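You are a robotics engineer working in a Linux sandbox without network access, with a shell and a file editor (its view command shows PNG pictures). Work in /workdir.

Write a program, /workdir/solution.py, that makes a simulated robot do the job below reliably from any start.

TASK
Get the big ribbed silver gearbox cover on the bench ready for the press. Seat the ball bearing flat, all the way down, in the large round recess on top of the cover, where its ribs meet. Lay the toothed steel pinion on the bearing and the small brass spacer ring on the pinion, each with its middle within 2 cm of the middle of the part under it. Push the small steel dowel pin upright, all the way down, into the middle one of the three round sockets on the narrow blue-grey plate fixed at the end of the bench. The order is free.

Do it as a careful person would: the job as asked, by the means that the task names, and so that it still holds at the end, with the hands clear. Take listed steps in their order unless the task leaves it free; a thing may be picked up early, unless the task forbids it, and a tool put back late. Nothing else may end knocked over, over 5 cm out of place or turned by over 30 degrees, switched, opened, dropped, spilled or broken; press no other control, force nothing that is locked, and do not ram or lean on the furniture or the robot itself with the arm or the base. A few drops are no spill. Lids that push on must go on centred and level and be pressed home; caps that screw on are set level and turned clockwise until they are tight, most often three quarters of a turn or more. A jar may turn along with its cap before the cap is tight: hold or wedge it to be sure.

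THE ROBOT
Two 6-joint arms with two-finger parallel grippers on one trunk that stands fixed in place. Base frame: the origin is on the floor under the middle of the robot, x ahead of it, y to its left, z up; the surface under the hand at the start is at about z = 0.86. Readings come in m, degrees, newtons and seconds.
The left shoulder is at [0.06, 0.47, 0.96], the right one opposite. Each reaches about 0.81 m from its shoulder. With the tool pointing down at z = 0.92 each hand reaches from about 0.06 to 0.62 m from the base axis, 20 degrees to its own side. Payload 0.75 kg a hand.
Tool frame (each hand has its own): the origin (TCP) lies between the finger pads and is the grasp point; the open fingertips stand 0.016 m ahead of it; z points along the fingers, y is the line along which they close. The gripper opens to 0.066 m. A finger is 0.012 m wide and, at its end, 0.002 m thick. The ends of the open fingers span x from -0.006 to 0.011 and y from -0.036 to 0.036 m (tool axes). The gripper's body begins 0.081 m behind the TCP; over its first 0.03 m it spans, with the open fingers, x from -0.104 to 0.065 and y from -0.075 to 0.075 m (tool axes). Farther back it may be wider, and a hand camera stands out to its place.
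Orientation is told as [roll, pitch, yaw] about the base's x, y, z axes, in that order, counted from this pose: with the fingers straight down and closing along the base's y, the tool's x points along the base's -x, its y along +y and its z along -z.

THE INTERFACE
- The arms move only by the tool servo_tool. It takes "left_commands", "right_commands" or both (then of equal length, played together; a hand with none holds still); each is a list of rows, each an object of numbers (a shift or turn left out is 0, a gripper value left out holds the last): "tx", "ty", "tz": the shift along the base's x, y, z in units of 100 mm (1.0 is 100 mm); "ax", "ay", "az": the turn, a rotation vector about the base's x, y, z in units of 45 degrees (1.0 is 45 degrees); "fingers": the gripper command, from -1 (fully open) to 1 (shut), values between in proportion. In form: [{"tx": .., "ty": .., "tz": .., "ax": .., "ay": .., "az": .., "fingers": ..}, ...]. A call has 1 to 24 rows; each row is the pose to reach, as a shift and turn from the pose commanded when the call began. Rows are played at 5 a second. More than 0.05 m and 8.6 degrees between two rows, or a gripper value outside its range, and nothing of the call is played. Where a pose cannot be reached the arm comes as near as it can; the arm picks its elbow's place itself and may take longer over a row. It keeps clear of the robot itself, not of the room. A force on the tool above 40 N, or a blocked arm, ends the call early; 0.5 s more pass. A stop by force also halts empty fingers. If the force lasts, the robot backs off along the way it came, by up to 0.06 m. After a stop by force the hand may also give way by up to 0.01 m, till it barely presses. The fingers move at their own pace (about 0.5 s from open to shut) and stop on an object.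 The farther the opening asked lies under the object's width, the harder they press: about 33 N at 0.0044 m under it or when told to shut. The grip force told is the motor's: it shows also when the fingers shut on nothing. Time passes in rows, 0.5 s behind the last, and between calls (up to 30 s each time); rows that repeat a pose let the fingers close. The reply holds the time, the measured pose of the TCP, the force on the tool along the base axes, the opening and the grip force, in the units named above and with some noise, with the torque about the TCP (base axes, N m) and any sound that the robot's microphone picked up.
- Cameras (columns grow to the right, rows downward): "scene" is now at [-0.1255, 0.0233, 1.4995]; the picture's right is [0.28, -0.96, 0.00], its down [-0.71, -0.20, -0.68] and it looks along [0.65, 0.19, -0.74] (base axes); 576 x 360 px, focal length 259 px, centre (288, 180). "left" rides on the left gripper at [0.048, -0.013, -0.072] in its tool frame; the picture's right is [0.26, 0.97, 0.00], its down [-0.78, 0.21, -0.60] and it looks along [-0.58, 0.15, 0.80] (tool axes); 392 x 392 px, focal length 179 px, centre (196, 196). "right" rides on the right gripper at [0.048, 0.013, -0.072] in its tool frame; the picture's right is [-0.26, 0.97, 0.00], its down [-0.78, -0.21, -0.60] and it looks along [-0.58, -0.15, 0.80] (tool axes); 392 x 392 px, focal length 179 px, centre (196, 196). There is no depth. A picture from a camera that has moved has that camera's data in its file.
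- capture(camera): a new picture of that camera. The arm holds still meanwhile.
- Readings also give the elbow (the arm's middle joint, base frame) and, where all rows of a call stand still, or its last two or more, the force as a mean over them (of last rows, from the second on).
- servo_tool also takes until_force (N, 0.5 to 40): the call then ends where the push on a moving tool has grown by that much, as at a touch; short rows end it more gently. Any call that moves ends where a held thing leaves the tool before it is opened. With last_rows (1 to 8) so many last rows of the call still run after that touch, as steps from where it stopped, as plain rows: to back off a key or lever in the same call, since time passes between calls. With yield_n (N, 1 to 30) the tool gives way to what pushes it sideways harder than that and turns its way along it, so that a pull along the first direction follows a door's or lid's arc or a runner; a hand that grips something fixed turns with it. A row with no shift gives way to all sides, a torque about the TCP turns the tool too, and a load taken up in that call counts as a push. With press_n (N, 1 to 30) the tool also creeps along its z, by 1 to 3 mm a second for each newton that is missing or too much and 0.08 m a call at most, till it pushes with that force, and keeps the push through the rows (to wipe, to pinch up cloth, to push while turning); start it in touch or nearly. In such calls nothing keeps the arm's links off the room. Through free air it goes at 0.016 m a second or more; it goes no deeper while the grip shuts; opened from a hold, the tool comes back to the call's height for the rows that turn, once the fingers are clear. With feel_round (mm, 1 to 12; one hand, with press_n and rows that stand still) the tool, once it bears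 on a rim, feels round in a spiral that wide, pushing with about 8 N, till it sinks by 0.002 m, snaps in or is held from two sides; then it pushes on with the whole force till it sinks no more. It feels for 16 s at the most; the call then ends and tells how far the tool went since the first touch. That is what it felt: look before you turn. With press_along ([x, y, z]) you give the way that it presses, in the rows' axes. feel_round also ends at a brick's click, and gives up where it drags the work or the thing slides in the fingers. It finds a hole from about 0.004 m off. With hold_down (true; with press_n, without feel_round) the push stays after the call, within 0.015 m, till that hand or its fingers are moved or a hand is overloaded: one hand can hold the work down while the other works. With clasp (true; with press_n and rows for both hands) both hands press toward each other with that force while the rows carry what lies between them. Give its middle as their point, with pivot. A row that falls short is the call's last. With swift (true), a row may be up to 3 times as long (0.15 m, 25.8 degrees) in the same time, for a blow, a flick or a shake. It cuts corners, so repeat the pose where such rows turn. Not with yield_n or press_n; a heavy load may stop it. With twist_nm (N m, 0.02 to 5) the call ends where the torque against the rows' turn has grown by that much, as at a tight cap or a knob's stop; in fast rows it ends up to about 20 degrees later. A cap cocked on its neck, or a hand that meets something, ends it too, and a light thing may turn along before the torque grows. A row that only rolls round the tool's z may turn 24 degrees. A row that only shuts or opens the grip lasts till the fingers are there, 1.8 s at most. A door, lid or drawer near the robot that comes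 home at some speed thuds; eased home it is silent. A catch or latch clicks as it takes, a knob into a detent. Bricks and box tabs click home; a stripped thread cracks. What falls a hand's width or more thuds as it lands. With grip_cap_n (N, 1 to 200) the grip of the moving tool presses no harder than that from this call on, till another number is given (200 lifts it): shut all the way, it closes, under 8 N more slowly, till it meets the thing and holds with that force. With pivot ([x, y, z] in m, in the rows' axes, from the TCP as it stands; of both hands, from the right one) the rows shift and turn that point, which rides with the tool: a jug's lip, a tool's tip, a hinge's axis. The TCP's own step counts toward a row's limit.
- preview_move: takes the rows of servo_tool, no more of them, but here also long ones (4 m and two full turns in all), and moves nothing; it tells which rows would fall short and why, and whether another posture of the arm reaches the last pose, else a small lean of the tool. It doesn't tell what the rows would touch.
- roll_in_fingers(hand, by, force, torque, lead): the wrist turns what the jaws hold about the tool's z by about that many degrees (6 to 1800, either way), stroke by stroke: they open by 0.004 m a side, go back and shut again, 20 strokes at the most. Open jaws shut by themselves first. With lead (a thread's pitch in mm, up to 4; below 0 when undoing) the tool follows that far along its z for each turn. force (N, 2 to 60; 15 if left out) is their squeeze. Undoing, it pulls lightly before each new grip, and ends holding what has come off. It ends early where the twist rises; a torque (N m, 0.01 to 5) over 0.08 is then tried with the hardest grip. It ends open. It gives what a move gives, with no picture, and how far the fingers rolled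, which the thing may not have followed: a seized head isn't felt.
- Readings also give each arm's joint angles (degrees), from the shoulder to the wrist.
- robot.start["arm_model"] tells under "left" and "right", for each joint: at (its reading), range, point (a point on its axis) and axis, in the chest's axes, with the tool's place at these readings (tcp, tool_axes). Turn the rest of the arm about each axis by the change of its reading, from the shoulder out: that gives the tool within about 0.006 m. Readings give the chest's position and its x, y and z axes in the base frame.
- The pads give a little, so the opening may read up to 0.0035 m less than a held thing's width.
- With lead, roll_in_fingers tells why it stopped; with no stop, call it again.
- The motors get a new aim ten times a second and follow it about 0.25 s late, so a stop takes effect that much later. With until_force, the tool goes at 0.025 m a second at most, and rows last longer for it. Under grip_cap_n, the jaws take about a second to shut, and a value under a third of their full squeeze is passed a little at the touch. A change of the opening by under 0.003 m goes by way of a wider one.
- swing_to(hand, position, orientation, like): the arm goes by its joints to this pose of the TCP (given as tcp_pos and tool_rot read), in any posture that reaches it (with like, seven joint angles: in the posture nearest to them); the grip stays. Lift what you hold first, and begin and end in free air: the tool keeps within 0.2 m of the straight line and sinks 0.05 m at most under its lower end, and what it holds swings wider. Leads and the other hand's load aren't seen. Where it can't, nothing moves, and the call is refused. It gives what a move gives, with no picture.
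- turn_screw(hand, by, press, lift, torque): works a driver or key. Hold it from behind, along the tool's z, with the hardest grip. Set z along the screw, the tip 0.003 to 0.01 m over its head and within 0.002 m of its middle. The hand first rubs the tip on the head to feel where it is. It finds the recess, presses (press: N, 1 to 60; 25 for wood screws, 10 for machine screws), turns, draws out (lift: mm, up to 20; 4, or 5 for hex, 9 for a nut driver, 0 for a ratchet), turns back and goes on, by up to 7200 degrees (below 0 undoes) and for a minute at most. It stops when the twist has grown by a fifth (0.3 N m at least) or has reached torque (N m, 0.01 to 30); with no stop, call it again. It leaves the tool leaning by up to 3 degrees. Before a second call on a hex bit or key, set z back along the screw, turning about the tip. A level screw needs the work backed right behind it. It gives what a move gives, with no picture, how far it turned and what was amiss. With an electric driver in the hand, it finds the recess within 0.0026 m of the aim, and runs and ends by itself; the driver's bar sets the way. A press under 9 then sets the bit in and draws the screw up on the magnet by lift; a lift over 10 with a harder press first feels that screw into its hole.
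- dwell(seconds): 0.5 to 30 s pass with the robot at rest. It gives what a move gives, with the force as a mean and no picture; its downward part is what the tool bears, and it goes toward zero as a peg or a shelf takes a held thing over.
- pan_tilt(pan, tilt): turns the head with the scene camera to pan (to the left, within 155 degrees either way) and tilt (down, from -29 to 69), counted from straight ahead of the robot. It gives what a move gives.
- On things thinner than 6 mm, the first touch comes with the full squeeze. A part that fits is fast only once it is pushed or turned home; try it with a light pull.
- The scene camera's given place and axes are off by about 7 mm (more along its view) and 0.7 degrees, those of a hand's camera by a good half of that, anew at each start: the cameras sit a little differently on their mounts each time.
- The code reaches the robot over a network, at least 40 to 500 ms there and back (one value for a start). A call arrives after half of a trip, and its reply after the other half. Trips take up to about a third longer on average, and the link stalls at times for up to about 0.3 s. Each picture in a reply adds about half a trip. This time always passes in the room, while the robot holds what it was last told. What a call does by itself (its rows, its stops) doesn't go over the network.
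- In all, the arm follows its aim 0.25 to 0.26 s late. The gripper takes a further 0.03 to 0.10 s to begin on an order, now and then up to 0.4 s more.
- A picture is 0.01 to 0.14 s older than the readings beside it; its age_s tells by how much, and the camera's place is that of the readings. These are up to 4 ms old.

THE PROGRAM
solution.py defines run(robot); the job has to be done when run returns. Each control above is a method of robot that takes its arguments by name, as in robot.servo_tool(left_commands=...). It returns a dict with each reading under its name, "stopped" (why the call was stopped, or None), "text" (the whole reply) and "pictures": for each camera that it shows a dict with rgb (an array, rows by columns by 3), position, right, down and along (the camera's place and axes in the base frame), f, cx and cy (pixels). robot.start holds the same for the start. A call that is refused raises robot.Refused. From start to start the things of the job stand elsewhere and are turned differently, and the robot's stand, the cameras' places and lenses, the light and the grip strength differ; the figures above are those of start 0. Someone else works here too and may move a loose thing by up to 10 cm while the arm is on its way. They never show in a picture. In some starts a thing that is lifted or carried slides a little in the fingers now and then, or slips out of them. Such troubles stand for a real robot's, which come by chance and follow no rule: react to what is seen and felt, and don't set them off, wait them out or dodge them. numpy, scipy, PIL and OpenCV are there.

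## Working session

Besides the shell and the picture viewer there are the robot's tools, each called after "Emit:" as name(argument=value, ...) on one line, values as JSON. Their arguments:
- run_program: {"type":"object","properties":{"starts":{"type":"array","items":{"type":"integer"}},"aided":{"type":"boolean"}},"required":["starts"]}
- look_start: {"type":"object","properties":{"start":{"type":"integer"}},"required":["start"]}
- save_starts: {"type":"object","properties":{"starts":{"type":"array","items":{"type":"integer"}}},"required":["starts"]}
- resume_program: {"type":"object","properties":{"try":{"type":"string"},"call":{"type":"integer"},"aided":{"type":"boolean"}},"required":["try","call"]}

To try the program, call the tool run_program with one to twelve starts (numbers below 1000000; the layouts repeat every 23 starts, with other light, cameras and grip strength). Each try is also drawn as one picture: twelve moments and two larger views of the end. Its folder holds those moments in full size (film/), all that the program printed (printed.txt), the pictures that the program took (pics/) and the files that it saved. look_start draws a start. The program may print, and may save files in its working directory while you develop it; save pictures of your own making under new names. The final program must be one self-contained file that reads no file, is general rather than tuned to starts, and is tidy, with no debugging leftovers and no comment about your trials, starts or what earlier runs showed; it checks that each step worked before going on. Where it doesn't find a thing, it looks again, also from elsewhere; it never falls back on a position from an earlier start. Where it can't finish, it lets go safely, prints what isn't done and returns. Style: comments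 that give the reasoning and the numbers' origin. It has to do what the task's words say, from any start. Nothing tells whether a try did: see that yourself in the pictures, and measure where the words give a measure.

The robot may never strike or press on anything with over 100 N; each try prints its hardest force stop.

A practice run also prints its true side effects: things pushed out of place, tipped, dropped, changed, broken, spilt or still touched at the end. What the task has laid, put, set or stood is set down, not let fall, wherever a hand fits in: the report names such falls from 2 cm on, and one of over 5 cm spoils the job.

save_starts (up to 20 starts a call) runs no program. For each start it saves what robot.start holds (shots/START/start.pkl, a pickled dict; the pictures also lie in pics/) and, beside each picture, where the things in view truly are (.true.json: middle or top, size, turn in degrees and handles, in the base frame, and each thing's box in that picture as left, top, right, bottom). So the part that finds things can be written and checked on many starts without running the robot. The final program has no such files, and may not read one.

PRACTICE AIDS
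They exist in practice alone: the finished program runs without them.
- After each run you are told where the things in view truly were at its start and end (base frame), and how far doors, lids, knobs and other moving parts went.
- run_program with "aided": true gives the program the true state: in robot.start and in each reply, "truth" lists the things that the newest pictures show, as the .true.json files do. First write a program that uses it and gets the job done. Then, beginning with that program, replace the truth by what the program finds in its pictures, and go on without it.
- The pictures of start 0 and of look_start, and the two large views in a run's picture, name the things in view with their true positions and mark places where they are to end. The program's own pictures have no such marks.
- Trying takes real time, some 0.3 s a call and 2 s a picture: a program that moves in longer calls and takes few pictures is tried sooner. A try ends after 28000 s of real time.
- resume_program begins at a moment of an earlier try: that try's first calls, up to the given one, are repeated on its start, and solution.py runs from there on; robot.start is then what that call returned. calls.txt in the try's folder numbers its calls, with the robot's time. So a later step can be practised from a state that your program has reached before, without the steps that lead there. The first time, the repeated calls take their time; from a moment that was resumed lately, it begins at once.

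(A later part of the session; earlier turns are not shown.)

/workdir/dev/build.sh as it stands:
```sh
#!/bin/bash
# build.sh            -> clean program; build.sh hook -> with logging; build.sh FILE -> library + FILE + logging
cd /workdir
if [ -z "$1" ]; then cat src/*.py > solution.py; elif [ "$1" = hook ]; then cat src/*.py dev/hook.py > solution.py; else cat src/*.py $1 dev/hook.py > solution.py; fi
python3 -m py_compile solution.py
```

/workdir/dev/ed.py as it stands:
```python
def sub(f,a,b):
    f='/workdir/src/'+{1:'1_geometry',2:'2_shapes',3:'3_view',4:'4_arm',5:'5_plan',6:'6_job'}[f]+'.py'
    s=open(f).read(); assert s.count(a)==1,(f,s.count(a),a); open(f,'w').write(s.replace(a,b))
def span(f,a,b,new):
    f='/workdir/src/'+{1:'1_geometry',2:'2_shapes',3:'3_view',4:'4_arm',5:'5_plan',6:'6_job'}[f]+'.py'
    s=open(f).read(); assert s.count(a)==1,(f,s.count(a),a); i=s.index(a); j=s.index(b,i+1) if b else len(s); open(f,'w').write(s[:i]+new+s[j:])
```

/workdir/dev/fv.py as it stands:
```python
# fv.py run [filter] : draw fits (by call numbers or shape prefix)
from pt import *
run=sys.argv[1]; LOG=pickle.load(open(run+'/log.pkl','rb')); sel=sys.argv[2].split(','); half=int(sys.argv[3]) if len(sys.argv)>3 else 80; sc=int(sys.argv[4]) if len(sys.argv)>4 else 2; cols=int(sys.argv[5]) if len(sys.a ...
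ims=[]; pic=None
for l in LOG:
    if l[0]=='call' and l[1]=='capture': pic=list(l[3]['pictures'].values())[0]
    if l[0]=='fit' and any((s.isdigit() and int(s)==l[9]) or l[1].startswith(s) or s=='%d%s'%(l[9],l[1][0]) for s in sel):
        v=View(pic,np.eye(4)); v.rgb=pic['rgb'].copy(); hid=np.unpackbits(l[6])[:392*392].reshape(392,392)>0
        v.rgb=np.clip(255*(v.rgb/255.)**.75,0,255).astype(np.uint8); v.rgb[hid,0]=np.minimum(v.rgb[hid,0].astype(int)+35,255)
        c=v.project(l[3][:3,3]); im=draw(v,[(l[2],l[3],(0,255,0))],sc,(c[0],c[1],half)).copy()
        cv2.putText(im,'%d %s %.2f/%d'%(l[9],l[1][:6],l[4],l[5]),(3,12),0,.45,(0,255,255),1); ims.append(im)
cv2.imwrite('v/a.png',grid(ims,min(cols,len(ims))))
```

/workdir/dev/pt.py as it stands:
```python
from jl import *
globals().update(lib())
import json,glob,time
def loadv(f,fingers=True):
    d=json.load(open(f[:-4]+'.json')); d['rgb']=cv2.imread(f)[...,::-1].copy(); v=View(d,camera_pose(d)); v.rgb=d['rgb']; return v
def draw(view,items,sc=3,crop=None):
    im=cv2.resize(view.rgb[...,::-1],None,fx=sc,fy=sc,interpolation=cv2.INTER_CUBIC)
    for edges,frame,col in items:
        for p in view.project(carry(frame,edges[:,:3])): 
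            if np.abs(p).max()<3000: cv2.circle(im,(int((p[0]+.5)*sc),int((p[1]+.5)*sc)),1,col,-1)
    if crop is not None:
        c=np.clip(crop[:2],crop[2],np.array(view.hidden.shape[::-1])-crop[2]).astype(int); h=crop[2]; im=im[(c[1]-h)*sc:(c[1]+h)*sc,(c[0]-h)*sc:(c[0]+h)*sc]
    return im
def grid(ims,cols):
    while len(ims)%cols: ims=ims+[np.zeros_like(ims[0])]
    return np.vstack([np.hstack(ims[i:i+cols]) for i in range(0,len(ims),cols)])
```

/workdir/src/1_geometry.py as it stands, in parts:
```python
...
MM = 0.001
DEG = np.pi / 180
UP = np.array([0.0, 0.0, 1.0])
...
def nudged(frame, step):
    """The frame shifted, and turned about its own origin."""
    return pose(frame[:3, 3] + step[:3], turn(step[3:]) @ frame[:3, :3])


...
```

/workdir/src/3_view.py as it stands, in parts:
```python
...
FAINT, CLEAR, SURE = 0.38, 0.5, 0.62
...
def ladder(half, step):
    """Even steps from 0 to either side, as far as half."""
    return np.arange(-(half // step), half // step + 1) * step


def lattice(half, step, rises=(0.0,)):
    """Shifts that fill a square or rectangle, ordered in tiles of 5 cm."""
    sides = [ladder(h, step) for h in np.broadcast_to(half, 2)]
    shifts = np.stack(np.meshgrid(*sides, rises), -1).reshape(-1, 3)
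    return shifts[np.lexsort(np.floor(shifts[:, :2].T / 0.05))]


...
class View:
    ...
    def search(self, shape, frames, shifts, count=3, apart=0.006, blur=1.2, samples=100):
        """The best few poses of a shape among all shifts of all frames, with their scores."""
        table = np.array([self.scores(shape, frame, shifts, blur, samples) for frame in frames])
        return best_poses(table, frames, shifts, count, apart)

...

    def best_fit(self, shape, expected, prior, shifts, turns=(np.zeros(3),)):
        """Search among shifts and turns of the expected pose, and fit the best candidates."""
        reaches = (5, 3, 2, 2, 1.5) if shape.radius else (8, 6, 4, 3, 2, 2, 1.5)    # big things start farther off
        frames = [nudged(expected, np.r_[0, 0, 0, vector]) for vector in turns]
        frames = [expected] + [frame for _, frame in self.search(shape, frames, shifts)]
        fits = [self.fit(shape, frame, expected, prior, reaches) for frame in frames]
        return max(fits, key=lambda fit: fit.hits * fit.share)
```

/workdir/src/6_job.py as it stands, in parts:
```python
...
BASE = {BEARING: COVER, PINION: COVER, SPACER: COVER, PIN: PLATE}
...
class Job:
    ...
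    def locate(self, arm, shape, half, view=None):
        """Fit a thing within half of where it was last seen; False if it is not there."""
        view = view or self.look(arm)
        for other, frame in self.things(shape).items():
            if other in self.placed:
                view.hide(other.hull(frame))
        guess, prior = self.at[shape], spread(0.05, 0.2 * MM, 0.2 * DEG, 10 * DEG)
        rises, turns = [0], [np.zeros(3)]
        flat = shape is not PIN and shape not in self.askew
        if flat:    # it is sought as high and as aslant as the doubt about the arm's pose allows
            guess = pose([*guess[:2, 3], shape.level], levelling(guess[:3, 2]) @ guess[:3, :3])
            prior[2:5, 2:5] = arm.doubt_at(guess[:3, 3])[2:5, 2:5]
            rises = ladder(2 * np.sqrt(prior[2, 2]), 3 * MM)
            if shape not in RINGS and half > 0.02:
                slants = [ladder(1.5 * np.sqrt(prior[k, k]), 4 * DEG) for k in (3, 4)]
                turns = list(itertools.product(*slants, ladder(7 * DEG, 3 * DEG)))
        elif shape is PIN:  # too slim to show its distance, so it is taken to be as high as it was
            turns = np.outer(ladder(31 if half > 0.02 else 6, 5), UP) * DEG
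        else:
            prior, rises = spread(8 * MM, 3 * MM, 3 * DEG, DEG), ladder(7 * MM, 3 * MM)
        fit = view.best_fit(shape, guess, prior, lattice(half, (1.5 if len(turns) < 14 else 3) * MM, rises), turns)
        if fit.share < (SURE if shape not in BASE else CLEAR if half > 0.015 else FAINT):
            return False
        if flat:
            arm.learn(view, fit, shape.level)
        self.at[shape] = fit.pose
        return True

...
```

```bash
cd /workdir/dev; python3 - <<'E'
from ed import *
span(3,'''    def best_fit(self, shape''',None,'''    def best_fit(self, shape, expected, prior, shifts, turns=(np.zeros(3),), start=None):
        """Search among shifts and turns of start (or of the expected pose), and fit the best candidates."""
        start = expected if start is None else start
        reaches = (5, 3, 2, 2, 1.5) if shape.radius else (8, 6, 4, 3, 2, 2, 1.5)    # big things start farther off
        found = self.search(shape, [nudged(start, np.r_[0, 0, 0, vector]) for vector in turns], shifts)
        fits = [self.fit(shape, frame, expected, prior, reaches) for _, frame in [(0, start), *found]]
        return max(fits, key=lambda fit: fit.hits * fit.share)


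''')
sub(6,'''        if fit.share < (SURE if shape not in BASE''','''        if shape not in BASE:   # its round middle fits however it is turned, and the wrist can read 10 degrees wrong
            fit = view.best_fit(shape, guess, prior, lattice(3.1 * MM, 1.5 * MM), np.outer(ladder(24, 2), UP) * DEG, fit.pose)
        if fit.share < (SURE if shape not in BASE''')
E
./build.sh hook
```

```text
(no output)
```

Emit:
run_program(starts=[12,3,7,13,16,17,18,19,20,21], aided=true)

```text
start 12: the program ran to its end; ended at 407 s after 186 calls; force stops 0; side effects: none; picture: runs/034_start12/film.png
truly, at the start (base frame, m): ball bearing middle [0.308, 0.162, 0.868], turned 56.0 degrees; cover bearing seat top [0.57, 0.22, 0.911], turned -44.0 degrees; steel pinion middle [0.318, 0.404, 0.871], turned -134.0 degrees; twelve millimetre brass spacer middle [0.321, 0.066, 0.866], turned 10.0 degrees; dowel pin middle [0.445, -0.06, 0.866], turned -90.0 degrees; middle dowel socket top [0.63, -0.15, 0.868], turned -90.0 degrees; gearbox cover middle [0.575, 0.171, 0.895], turned -90.0 degrees
truly, at the end (base frame, m): ball bearing middle [0.57, 0.22, 0.92], turned 78.0 degrees; cover bearing seat top [0.57, 0.22, 0.911], turned -44.0 degrees; steel pinion middle [0.572, 0.219, 0.94], turned -150.0 degrees; twelve millimetre brass spacer middle [0.567, 0.222, 0.957], turned 41.0 degrees; dowel pin middle [0.63, -0.151, 0.893], turned 106.0 degrees; middle dowel socket top [0.63, -0.15, 0.868], turned -90.0 degrees; sponge middle [0.45, 0.55, 0.876]
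truly, parts that move: upper bench drawer slides from 0 (shut) to 380 (open) mm: 0 at the start, 0 to 0 on the way, 0 at the end; gauge plunger slides from 0 (shut) to 35 (open) mm: -0 at the start, -0 to -0 on the way, -0 at the end; lower bench drawer slides from 0 (shut) to 380 (open) mm: 0 at the start, 0 to 0 on the way, 0 at the end
24 the cover is not where it was
44 the ball bearing is not where it was
186 not done: nothing
calls 186 t 406 cpu 54

start 3: the program ran to its end; ended at 330 s after 150 calls; force stops 0; side effects: none; picture: runs/034_start3/film.png
truly, at the start (base frame, m): ball bearing middle [0.327, 0.259, 0.868], turned 85.0 degrees; cover bearing seat top [0.57, 0.27, 0.911], turned -44.0 degrees; steel pinion middle [0.349, 0.402, 0.871], turned -180.0 degrees; twelve millimetre brass spacer middle [0.359, 0.133, 0.866], turned 136.0 degrees; dowel pin middle [0.445, -0.01, 0.866], turned -90.0 degrees; middle dowel socket top [0.63, -0.1, 0.868], turned -90.0 degrees; gearbox cover middle [0.575, 0.221, 0.895], turned -90.0 degrees; upper bench drawer middle [0.439, 0.197, 0.713], slid to 0.0 (shut 0.0, open 0.38)
truly, at the end (base frame, m): ball bearing middle [0.57, 0.27, 0.92], turned 105.0 degrees; cover bearing seat top [0.57, 0.27, 0.911], turned -44.0 degrees; steel pinion middle [0.57, 0.269, 0.94], turned 172.0 degrees; twelve millimetre brass spacer middle [0.57, 0.27, 0.957], turned 158.0 degrees; dowel pin middle [0.63, -0.101, 0.893], turned 114.0 degrees; middle dowel socket top [0.63, -0.1, 0.868], turned -90.0 degrees; sponge middle [0.45, 0.6, 0.876]
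truly, parts that move: upper bench drawer slides from 0 (shut) to 380 (open) mm: 0 at the start, 0 to 0 on the way, 0 at the end; gauge plunger slides from 0 (shut) to 35 (open) mm: -0 at the start, -0 to -0 on the way, -0 at the end; lower bench drawer slides from 0 (shut) to 380 (open) mm: 0 at the start, 0 to 0 on the way, 0 at the end
150 not done: nothing
calls 150 t 330 cpu 37

start 7: the program ran to its end; ended at 405 s after 192 calls; force stops 0; side effects: spacer tipped; picture: runs/034_start7/film.png
truly, at the start (base frame, m): ball bearing middle [0.291, 0.13, 0.868], turned -8.0 degrees; cover bearing seat top [0.52, 0.17, 0.911], turned -44.0 degrees; steel pinion middle [0.274, 0.264, 0.871], turned 34.0 degrees; twelve millimetre brass spacer middle [0.246, -0.074, 0.866], turned 150.0 degrees; dowel pin middle [0.395, -0.11, 0.866], turned -90.0 degrees; middle dowel socket top [0.58, -0.2, 0.868], turned -90.0 degrees; gearbox cover middle [0.525, 0.121, 0.895], turned -90.0 degrees; upper bench drawer middle [0.389, 0.097, 0.713], slid to 0.0 (shut 0.0, open 0.38)
truly, at the end (base frame, m): ball bearing middle [0.52, 0.17, 0.92], turned 16.0 degrees; cover bearing seat top [0.52, 0.17, 0.911], turned -44.0 degrees; steel pinion middle [0.52, 0.17, 0.94], turned 49.0 degrees; twelve millimetre brass spacer middle [0.519, 0.17, 0.957], turned -174.0 degrees; dowel pin middle [0.579, -0.2, 0.893], turned 80.0 degrees; middle dowel socket top [0.58, -0.2, 0.868], turned -90.0 degrees; sponge middle [0.4, 0.5, 0.876]; gauge plunger middle [0.7, 0.53, 1.006], slid to -0.0 (shut 0.0, open 0.035)
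truly, parts that move: upper bench drawer slides from 0 (shut) to 380 (open) mm: 0 at the start, 0 to 0 on the way, 0 at the end; gauge plunger slides from 0 (shut) to 35 (open) mm: -0 at the start, -0 to -0 on the way, -0 at the end; lower bench drawer slides from 0 (shut) to 380 (open) mm: 0 at the start, 0 to 0 on the way, 0 at the end
79 the left arm was stopped: stopped in row 15 (left hand): the held thing left the tool; the commanded pose is now the measured one
136 the right arm was stopped: stopped in row 20 (right hand): the held thing left the tool; the commanded pose is now the measured one
192 not done: nothing
calls 192 t 405 cpu 51

start 13: the program ran to its end; ended at 365 s after 167 calls; force stops 0; side effects: none; picture: runs/034_start13/film.png
truly, at the start (base frame, m): ball bearing middle [0.306, 0.073, 0.868], turned 153.0 degrees; cover bearing seat top [0.52, 0.17, 0.911], turned -44.0 degrees; steel pinion middle [0.271, 0.233, 0.871], turned 123.0 degrees; twelve millimetre brass spacer middle [0.215, 0.087, 0.866], turned 90.0 degrees; dowel pin middle [0.395, -0.11, 0.866], turned -90.0 degrees; middle dowel socket top [0.58, -0.2, 0.868], turned -90.0 degrees; gearbox cover middle [0.525, 0.121, 0.895], turned -90.0 degrees; sponge middle [0.4, 0.5, 0.876]; upper bench drawer middle [0.389, 0.097, 0.713], slid to 0.0 (shut 0.0, open 0.38)
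truly, at the end (base frame, m): ball bearing middle [0.52, 0.17, 0.92], turned 180.0 degrees; cover bearing seat top [0.52, 0.17, 0.911], turned -44.0 degrees; steel pinion middle [0.521, 0.168, 0.94], turned 139.0 degrees; twelve millimetre brass spacer middle [0.52, 0.169, 0.957], turned 131.0 degrees; dowel pin middle [0.581, -0.201, 0.893], turned 107.0 degrees; middle dowel socket top [0.58, -0.2, 0.868], turned -90.0 degrees; sponge middle [0.4, 0.5, 0.876]; gauge plunger middle [0.7, 0.53, 1.006], slid to -0.0 (shut 0.0, open 0.035)
truly, parts that move: upper bench drawer slides from 0 (shut) to 380 (open) mm: 0 at the start, 0 to 0 on the way, 0 at the end; gauge plunger slides from 0 (shut) to 35 (open) mm: -0 at the start, -0 to -0 on the way, -0 at the end; lower bench drawer slides from 0 (shut) to 380 (open) mm: 0 at the start, 0 to 0 on the way, 0 at the end
18 the left arm was stopped: stopped in row 8 (left hand): the held thing left the tool; the commanded pose is now the measured one
167 not done: nothing
calls 167 t 365 cpu 43

start 16: the program ran to its end; ended at 326 s after 143 calls; force stops 0; side effects: none; picture: runs/034_start16/film.png
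truly, at the start (base frame, m): ball bearing middle [0.285, 0.165, 0.868], turned -109.0 degrees; cover bearing seat top [0.57, 0.22, 0.911], turned -44.0 degrees; steel pinion middle [0.302, 0.327, 0.871], turned 58.0 degrees; twelve millimetre brass spacer middle [0.307, -0.111, 0.866], turned 113.0 degrees; dowel pin middle [0.445, -0.06, 0.866], turned -90.0 degrees; middle dowel socket top [0.63, -0.15, 0.868], turned -90.0 degrees; gearbox cover middle [0.575, 0.171, 0.895], turned -90.0 degrees; upper bench drawer middle [0.439, 0.147, 0.713], slid to 0.0 (shut 0.0, open 0.38)
truly, at the end (base frame, m): ball bearing middle [0.57, 0.22, 0.92], turned -77.0 degrees; cover bearing seat top [0.57, 0.22, 0.911], turned -44.0 degrees; steel pinion middle [0.57, 0.219, 0.94], turned 64.0 degrees; twelve millimetre brass spacer middle [0.569, 0.22, 0.957], turned 155.0 degrees; middle dowel socket top [0.63, -0.15, 0.868], turned -90.0 degrees; sponge middle [0.45, 0.55, 0.876]
truly, parts that move: upper bench drawer slides from 0 (shut) to 380 (open) mm: 0 at the start, 0 to 0 on the way, 0 at the end; gauge plunger slides from 0 (shut) to 35 (open) mm: -0 at the start, -0 to -0 on the way, -0 at the end; lower bench drawer slides from 0 (shut) to 380 (open) mm: 0 at the start, 0 to 0 on the way, 0 at the end
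143 not done: nothing
calls 143 t 326 cpu 37

start 17: the program ran to its end; ended at 885 s after 406 calls; force stops 0; side effects: none; picture: runs/034_start17/film.png
truly, at the start (base frame, m): ball bearing middle [0.338, 0.168, 0.868], turned 85.0 degrees; cover bearing seat top [0.57, 0.22, 0.911], turned -44.0 degrees; steel pinion middle [0.331, 0.413, 0.871], turned -72.0 degrees; twelve millimetre brass spacer middle [0.297, -0.072, 0.866], turned -28.0 degrees; dowel pin middle [0.445, -0.06, 0.866], turned -90.0 degrees; middle dowel socket top [0.63, -0.15, 0.868], turned -90.0 degrees; gearbox cover middle [0.575, 0.171, 0.895], turned -90.0 degrees; upper bench drawer middle [0.439, 0.147, 0.713], slid to 0.0 (shut 0.0, open 0.38)
truly, at the end (base frame, m): ball bearing middle [0.57, 0.22, 0.92], turned 108.0 degrees; cover bearing seat top [0.57, 0.22, 0.911], turned -44.0 degrees; steel pinion middle [0.569, 0.22, 0.94], turned -83.0 degrees; twelve millimetre brass spacer middle [0.567, 0.22, 0.957], turned 14.0 degrees; dowel pin middle [0.63, -0.15, 0.893], turned -30.0 degrees; middle dowel socket top [0.63, -0.15, 0.868], turned -90.0 degrees; sponge middle [0.45, 0.55, 0.876]
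truly, parts that move: upper bench drawer slides from 0 (shut) to 380 (open) mm: 0 at the start, 0 to 0 on the way, 0 at the end; gauge plunger slides from 0 (shut) to 35 (open) mm: -0 at the start, -0 to -0 on the way, -0 at the end; lower bench drawer slides from 0 (shut) to 380 (open) mm: 0 at the start, 0 to 0 on the way, 0 at the end
324 the dowel pin does not go into its socket
355 the right arm was stopped: stopped in row 8 (right hand): the held thing left the tool; the commanded pose is now the measured one
406 not done: nothing
calls 406 t 885 cpu 58

start 18: the program ran to its end; ended at 711 s after 264 calls; force stops 0; side effects: none; picture: runs/034_start18/film.png
truly, at the start (base frame, m): ball bearing middle [0.3, 0.12, 0.868], turned 179.0 degrees; cover bearing seat top [0.57, 0.22, 0.911], turned -44.0 degrees; steel pinion middle [0.327, 0.336, 0.871], turned -123.0 degrees; twelve millimetre brass spacer middle [0.358, -0.001, 0.866], turned -23.0 degrees; dowel pin middle [0.445, -0.06, 0.866], turned -90.0 degrees; middle dowel socket top [0.63, -0.15, 0.868], turned -90.0 degrees; gearbox cover middle [0.575, 0.171, 0.895], turned -90.0 degrees; upper bench drawer middle [0.439, 0.147, 0.713], slid to 0.0 (shut 0.0, open 0.38)
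truly, at the end (base frame, m): ball bearing middle [0.57, 0.22, 0.92], turned -160.0 degrees; cover bearing seat top [0.57, 0.22, 0.911], turned -44.0 degrees; steel pinion middle [0.327, 0.336, 0.871], turned -123.0 degrees; twelve millimetre brass spacer middle [0.358, -0.001, 0.866], turned -23.0 degrees; dowel pin middle [0.63, -0.15, 0.893], turned 119.0 degrees; middle dowel socket top [0.63, -0.15, 0.868], turned -90.0 degrees; sponge middle [0.45, 0.55, 0.876]
truly, parts that move: upper bench drawer slides from 0 (shut) to 380 (open) mm: 0 at the start, 0 to 0 on the way, 0 at the end; gauge plunger slides from 0 (shut) to 35 (open) mm: -0 at the start, -0 to -0 on the way, -0 at the end; lower bench drawer slides from 0 (shut) to 380 (open) mm: 0 at the start, 0 to 0 on the way, 0 at the end
12 the ball bearing is not where it was
51 the ball bearing is not seen in its place
67 the left hand cannot get at the ball bearing
71 the left hand cannot get at the ball bearing
78 the right arm does not reach the ball bearing
83 the left hand cannot get at the ball bearing
92 the left hand cannot get at the ball bearing
96 the left hand cannot get at the ball bearing
103 the right arm does not reach the ball bearing
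108 the left hand cannot get at the ball bearing
117 the left hand cannot get at the ball bearing
121 the left hand cannot get at the ball bearing
128 the right arm does not reach the ball bearing
133 the left hand cannot get at the ball bearing
142 the left hand cannot get at the ball bearing
146 the left hand cannot get at the ball bearing
153 the right arm does not reach the ball bearing
158 the left hand cannot get at the ball bearing
167 the left hand cannot get at the ball bearing
171 the left hand cannot get at the ball bearing
178 the right arm does not reach the ball bearing
183 the left hand cannot get at the ball bearing
208 the dowel pin is no longer held as it was
264 not done: ball bearing, pinion, spacer ring
calls 264 t 711 cpu 118

start 19: the program ran to its end; ended at 310 s after 153 calls; force stops 0; side effects: none; picture: runs/034_start19/film.png
truly, at the start (base frame, m): ball bearing middle [0.233, 0.11, 0.868], turned 160.0 degrees; cover bearing seat top [0.52, 0.22, 0.911], turned -44.0 degrees; steel pinion middle [0.279, 0.347, 0.871], turned 125.0 degrees; twelve millimetre brass spacer middle [0.281, -0.09, 0.866], turned 21.0 degrees; dowel pin middle [0.395, -0.06, 0.866], turned -90.0 degrees; middle dowel socket top [0.58, -0.15, 0.868], turned -90.0 degrees; gearbox cover middle [0.525, 0.171, 0.895], turned -90.0 degrees; sponge middle [0.4, 0.55, 0.876]; upper bench drawer middle [0.389, 0.147, 0.713], slid to 0.0 (shut 0.0, open 0.38)
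truly, at the end (base frame, m): ball bearing middle [0.52, 0.22, 0.92], turned -163.0 degrees; cover bearing seat top [0.52, 0.22, 0.911], turned -44.0 degrees; steel pinion middle [0.521, 0.218, 0.94], turned 129.0 degrees; twelve millimetre brass spacer middle [0.519, 0.22, 0.957], turned 69.0 degrees; dowel pin middle [0.581, -0.151, 0.893], turned 95.0 degrees; middle dowel socket top [0.58, -0.15, 0.868], turned -90.0 degrees; sponge middle [0.4, 0.55, 0.876]; gauge plunger middle [0.7, 0.58, 1.006], slid to -0.0 (shut 0.0, open 0.035)
truly, parts that move: upper bench drawer slides from 0 (shut) to 380 (open) mm: 0 at the start, 0 to 0 on the way, 0 at the end; gauge plunger slides from 0 (shut) to 35 (open) mm: -0 at the start, -0 to -0 on the way, -0 at the end; lower bench drawer slides from 0 (shut) to 380 (open) mm: 0 at the start, 0 to 0 on the way, 0 at the end
153 not done: nothing
calls 153 t 310 cpu 36

start 20: the program ran to its end; ended at 435 s after 172 calls; force stops 0; side effects: none; picture: runs/034_start20/film.png
truly, at the start (base frame, m): ball bearing middle [0.335, 0.173, 0.868], turned 10.0 degrees; cover bearing seat top [0.57, 0.22, 0.911], turned -44.0 degrees; steel pinion middle [0.356, 0.293, 0.871], turned 119.0 degrees; twelve millimetre brass spacer middle [0.315, -0.006, 0.866], turned 96.0 degrees; dowel pin middle [0.445, -0.06, 0.866], turned -90.0 degrees; middle dowel socket top [0.63, -0.15, 0.868], turned -90.0 degrees; gearbox cover middle [0.575, 0.171, 0.895], turned -90.0 degrees; upper bench drawer middle [0.439, 0.147, 0.713], slid to 0.0 (shut 0.0, open 0.38)
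truly, at the end (base frame, m): ball bearing middle [0.57, 0.22, 0.92], turned 30.0 degrees; cover bearing seat top [0.57, 0.22, 0.911], turned -44.0 degrees; steel pinion middle [0.57, 0.219, 0.94], turned 125.0 degrees; twelve millimetre brass spacer middle [0.569, 0.221, 0.957], turned 134.0 degrees; middle dowel socket top [0.63, -0.15, 0.868], turned -90.0 degrees; sponge middle [0.45, 0.55, 0.876]
truly, parts that move: upper bench drawer slides from 0 (shut) to 380 (open) mm: 0 at the start, 0 to 0 on the way, 0 at the end; gauge plunger slides from 0 (shut) to 35 (open) mm: -0 at the start, -0 to -0 on the way, -0 at the end; lower bench drawer slides from 0 (shut) to 380 (open) mm: 0 at the start, 0 to 0 on the way, 0 at the end
120 the dowel pin is not where it was
172 not done: nothing
calls 172 t 435 cpu 48

start 21: the program ran to its end; ended at 390 s after 181 calls; force stops 0; side effects: none; picture: runs/034_start21/film.png
truly, at the start (base frame, m): ball bearing middle [0.355, 0.2, 0.868], turned 64.0 degrees; cover bearing seat top [0.57, 0.22, 0.911], turned -44.0 degrees; steel pinion middle [0.301, 0.31, 0.871], turned 160.0 degrees; twelve millimetre brass spacer middle [0.315, 0.082, 0.866], turned 105.0 degrees; dowel pin middle [0.445, -0.06, 0.866], turned -90.0 degrees; middle dowel socket top [0.63, -0.15, 0.868], turned -90.0 degrees; gearbox cover middle [0.575, 0.171, 0.895], turned -90.0 degrees; sponge middle [0.45, 0.55, 0.876]; upper bench drawer middle [0.439, 0.147, 0.713], slid to 0.0 (shut 0.0, open 0.38)
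truly, at the end (base frame, m): ball bearing middle [0.57, 0.22, 0.92], turned 81.0 degrees; cover bearing seat top [0.57, 0.22, 0.911], turned -44.0 degrees; steel pinion middle [0.57, 0.22, 0.94], turned 164.0 degrees; twelve millimetre brass spacer middle [0.569, 0.22, 0.957], turned 131.0 degrees; middle dowel socket top [0.63, -0.15, 0.868], turned -90.0 degrees; sponge middle [0.45, 0.55, 0.876]
truly, parts that move: upper bench drawer slides from 0 (shut) to 380 (open) mm: 0 at the start, 0 to 0 on the way, 0 at the end; gauge plunger slides from 0 (shut) to 35 (open) mm: -0 at the start, -0 to -0 on the way, -0 at the end; lower bench drawer slides from 0 (shut) to 380 (open) mm: 0 at the start, 0 to 0 on the way, 0 at the end
77 the spacer ring is not where it was
129 the right arm was stopped: stopped in row 8 (right hand): the held thing left the tool; the commanded pose is now the measured one
181 not done: nothing
calls 181 t 389 cpu 50
```

```bash
cd /workdir
awk '$1>=36 && $1<=66' runs/034_start18/trace.txt | grep -v -E "survey|trim" | cut -c1-150; echo; awk '$1>=21 && $1<=24' runs/034_start12/trace.txt | cut -c1-150; grep "spacer" runs/034_start7/trace.txt | grep fit | cut -c1-150
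```

```text
 36    fit ball bearing 0.77/173 [365.  119.6 891. ] 0.8 d [-0.9 -1.6  0.4  0.2  0.1 -0. ] T[0.361, 0.125, 0.899]/1
 39    fit ball bearing 0.75/168 [570.8 215.8 938.7] 0.3 d [-0.2 -1.8  0.2 -0.   0.2 -0. ] T[0.566, 0.221, 0.947]/0
 39    fit cover 0.77/207 [573.8 214.8 912.3] 0.3 d [ 3.2 -1.   1.3 -0.2  0.2  0.4] T[0.57, 0.22, 0.911]/None
 39    fit cover 0.77/206 [573.8 214.8 912.3] 0.3 d [ 3.2 -1.   1.3 -0.2  0.2  0.4] T[0.57, 0.22, 0.911]/None
 39      rel [-3.   0.9 26.4] [0.1 0.1] w 21.1 F [10.7, -6.8, 0.2]
 42    fit ball bearing 0.73/164 [574.8 214.8 927. ] 0.2 d [-0.2 -1.8  0.4  0.2  0.2 -0. ] T[0.57, 0.22, 0.936]/0
 42    fit cover 0.76/182 [574.9 214.6 911.6] 0.2 d [ 0.2 -0.1  0.6 -0.1  0.2 -0.1] T[0.57, 0.22, 0.911]/None
 42    fit cover 0.75/179 [574.9 214.6 911.5] 0.2 d [ 0.2 -0.1  0.5 -0.1  0.2 -0.1] T[0.57, 0.22, 0.911]/None
 42      rel [-0.1  0.1 15.4] [-0.2  0. ] w 21.1 F [-4.6, 2.6, -6.0]
 43    rub 4.7 [0.6 0.9 0.1]
 44    rub 2.6 [-0.1  0.3 -4.1]
 45    sink 6.9 -> 0.1 [-0.8, 1.4, 5.9]
 46    fit ball bearing 0.77/174 [575.7 214.8 919.4] 0.4 d [-0.3 -1.8  0.4  0.1  0.2  0. ] T[0.57, 0.22, 0.928]/0
 46    fit cover 0.77/187 [575.8 214.7 911.4] 0.1 d [ 0.3  0.2  0.4  0.   0.1 -0.1] T[0.57, 0.22, 0.911]/None
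 46    fit cover 0.77/188 [575.8 214.7 911.4] 0.1 d [ 0.3  0.2  0.4  0.   0.1 -0.1] T[0.57, 0.22, 0.911]/None
 46      rel [-0.1  0.1  8. ] [ 0.3 -0.2] w 21.1 F [-0.8, 1.4, 5.9]
 51    fit ball bearing 0.52/173 [575.3 215.1 910.4] 1.3 d [-0.8  0.5 -0.8  1.1  0.6 -0. ] T[0.57, 0.22, 0.92]/0
 51    fit cover 0.84/332 [575.5 214.9 911.4] 0.1 d [-0.5  0.3  0.4 -0.1 -0.   0.1] T[0.57, 0.22, 0.911]/None
 51    fit cover 0.83/329 [575.5 214.9 911.4] 0.1 d [-0.5  0.3  0.4 -0.1 -0.   0.1] T[0.57, 0.22, 0.911]/None
 51 PLACED ball bearing no T[0.57, 0.22, 0.92]/0
 51 !! the ball bearing is not seen in its place
 63    fit cover 0.78/605 [573.9 215.5 911.2] 0.2 d [ 2.4  2.5  0.2  0.1 -0.2  0. ] T[0.57, 0.22, 0.911]/None
 63    fit cover 0.78/606 [573.9 215.6 911.2] 0.2 d [ 2.4  2.5  0.2  0.1 -0.2  0. ] T[0.57, 0.22, 0.911]/None
 63 anchor left [ 0.   0.7 -1.6  1.   0.2 -0.1] sd [1.6 0.9 1.6 0.4 0.7 1.1]
 65    fit ball bearing 0.49/165 [576.4 213.5 909.8] 6.1 d [ 3.2 -1.5 -1.1 -3.3 -5.1 -0. ] T[0.57, 0.22, 0.92]/0
 65    fit cover 0.85/330 [575.  214.6 910.3] 0.1 d [ 1.9 -0.4 -0.7 -0.   0.1  0. ] T[0.57, 0.22, 0.911]/None
 65    fit cover 0.85/327 [575.  214.6 910.4] 0.1 d [ 1.9 -0.4 -0.6 -0.   0.1  0. ] T[0.57, 0.22, 0.911]/None
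 65 PLACED ball bearing no T[0.57, 0.22, 0.92]/0

 21    fit ball bearing 0.87/192 [308.4 152.1 894.6] 0.3 d [-0.6 -1.5  0.1  0.1 -0.4  0. ] T[0.307, 0.159, 0.902]/0
 24    fit ball bearing 0.75/164 [566.4 201.3 938.6] 0.1 d [ 0.1 -1.6 -0.   0.  -0.5  0. ] T[0.563, 0.212, 0.947]/0
 24    fit cover 0.35/76 [561.2 208.3 915.9] 0.5 d [-4.5  5.6  4.9 -0.  -0.5  0.9] T[0.57, 0.22, 0.911]/None
 24    fit cover 0.35/77 [561.2 208.3 915.8] 0.6 d [-4.5  5.6  4.8 -0.  -0.6  0.9] T[0.57, 0.22, 0.911]/None
 24 !! the cover is not where it was
 67    fit spacer ring 0.98/90 [249.3 -68.3 859.6] 0.0 d [ 6.3 -5.6 -0.4  0.  -0.  -5.5] T[0.246, -0.074, 0.866]/0
 71    fit spacer ring 0.92/85 [250.4 -68.9 858.1] 0.2 d [ 1.1 -0.6 -1.9  0.2  0.  -8.2] T[0.246, -0.074, 0.866]/0
 74    fit spacer ring 0.93/86 [251.9 -71.7 857.6] 0.1 d [ 1.3 -2.3 -2.4  0.1  0.1  5.1] T[0.246, -0.074, 0.866]/0
 78    fit spacer ring 0.93/66 [252.6 -71.9 891.4] 1.1 d [-0.2 -0.1  0.5  0.6  0.5  0. ] T[0.247, -0.074, 0.898]/0
 91    fit spacer ring 1.00/92 [336.5  19.3 859.2] 0.1 d [ 5.  -2.1 -0.8  0.   0.  -7.7] T[0.333, 0.015, 0.866]/180
 95    fit spacer ring 1.00/92 [338.2  18.6 858.4] 0.1 d [ 1.6 -0.5 -1.6  0.1  0.1 -5.1] T[0.333, 0.015, 0.866]/180
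 99    fit spacer ring 0.96/88 [339.6  17.5 859. ] 0.0 d [ 1.2 -0.8 -1.  -0.  -0.   0. ] T[0.333, 0.015, 0.866]/180
103    fit spacer ring 0.97/70 [339.4  16.6 894.8] 0.2 d [-0.1  0.4  0.4  0.2  0.  -0. ] T[0.334, 0.013, 0.901]/180
105    fit spacer ring 0.85/61 [521.4 177.2 968.8] 1.0 d [-1.1  0.8  1.1  0.   0.8 -0. ] T[0.518, 0.172, 0.972]/180
108    fit spacer ring 0.86/62 [523.  175.1 955.6] 1.0 d [-0.7  0.7  0.7  0.4  0.7  0. ] T[0.52, 0.169, 0.962]/178
110    fit spacer ring 0.85/62 [524.1 175.5 949.4] 0.7 d [0.  0.5 0.1 0.8 1.3 0. ] T[0.52, 0.17, 0.957]/180
115    fit spacer ring 0.98/90 [522.9 175.2 948.2] 0.7 d [ 0.2 -0.9 -2.2  0.4  0.5  0. ] T[0.519, 0.17, 0.957]/180
191    fit spacer ring 0.92/85 [523.4 174.  947.9] 0.1 d [ 2.4 -1.6 -2.3 -0.   0.1  0. ] T[0.519, 0.17, 0.957]/180
```

```bash
cd /workdir; python3 dev/fv.py runs/034_start18 51b,65b 90 3 2; cp v/a.png /tmp/a1.png; python3 dev/fv.py runs/034_start7 71s,95s 54 5 2; python3 -c "
import cv2,numpy as np
a=cv2.imread('/tmp/a1.png');b=cv2.imread('v/a.png');cv2.imwrite('v/a.png',np.vstack([a,b]))"; python3 dev/fv.py runs/034_start12 24c 196 2 1 >/dev/null; cp v/a.png v/b.png;  python3 dev/fv.py runs/034_start7 71s,95s 54 5 2; python3 -c "
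import cv2,numpy as np
a=cv2.imread('/tmp/a1.png');b=cv2.imread('v/a.png');cv2.imwrite('v/a.png',np.vstack([a,b]));c=cv2.imread('v/b.png');cv2.imwrite('v/b.png',c[:784])"
```

```text
(no output)
```

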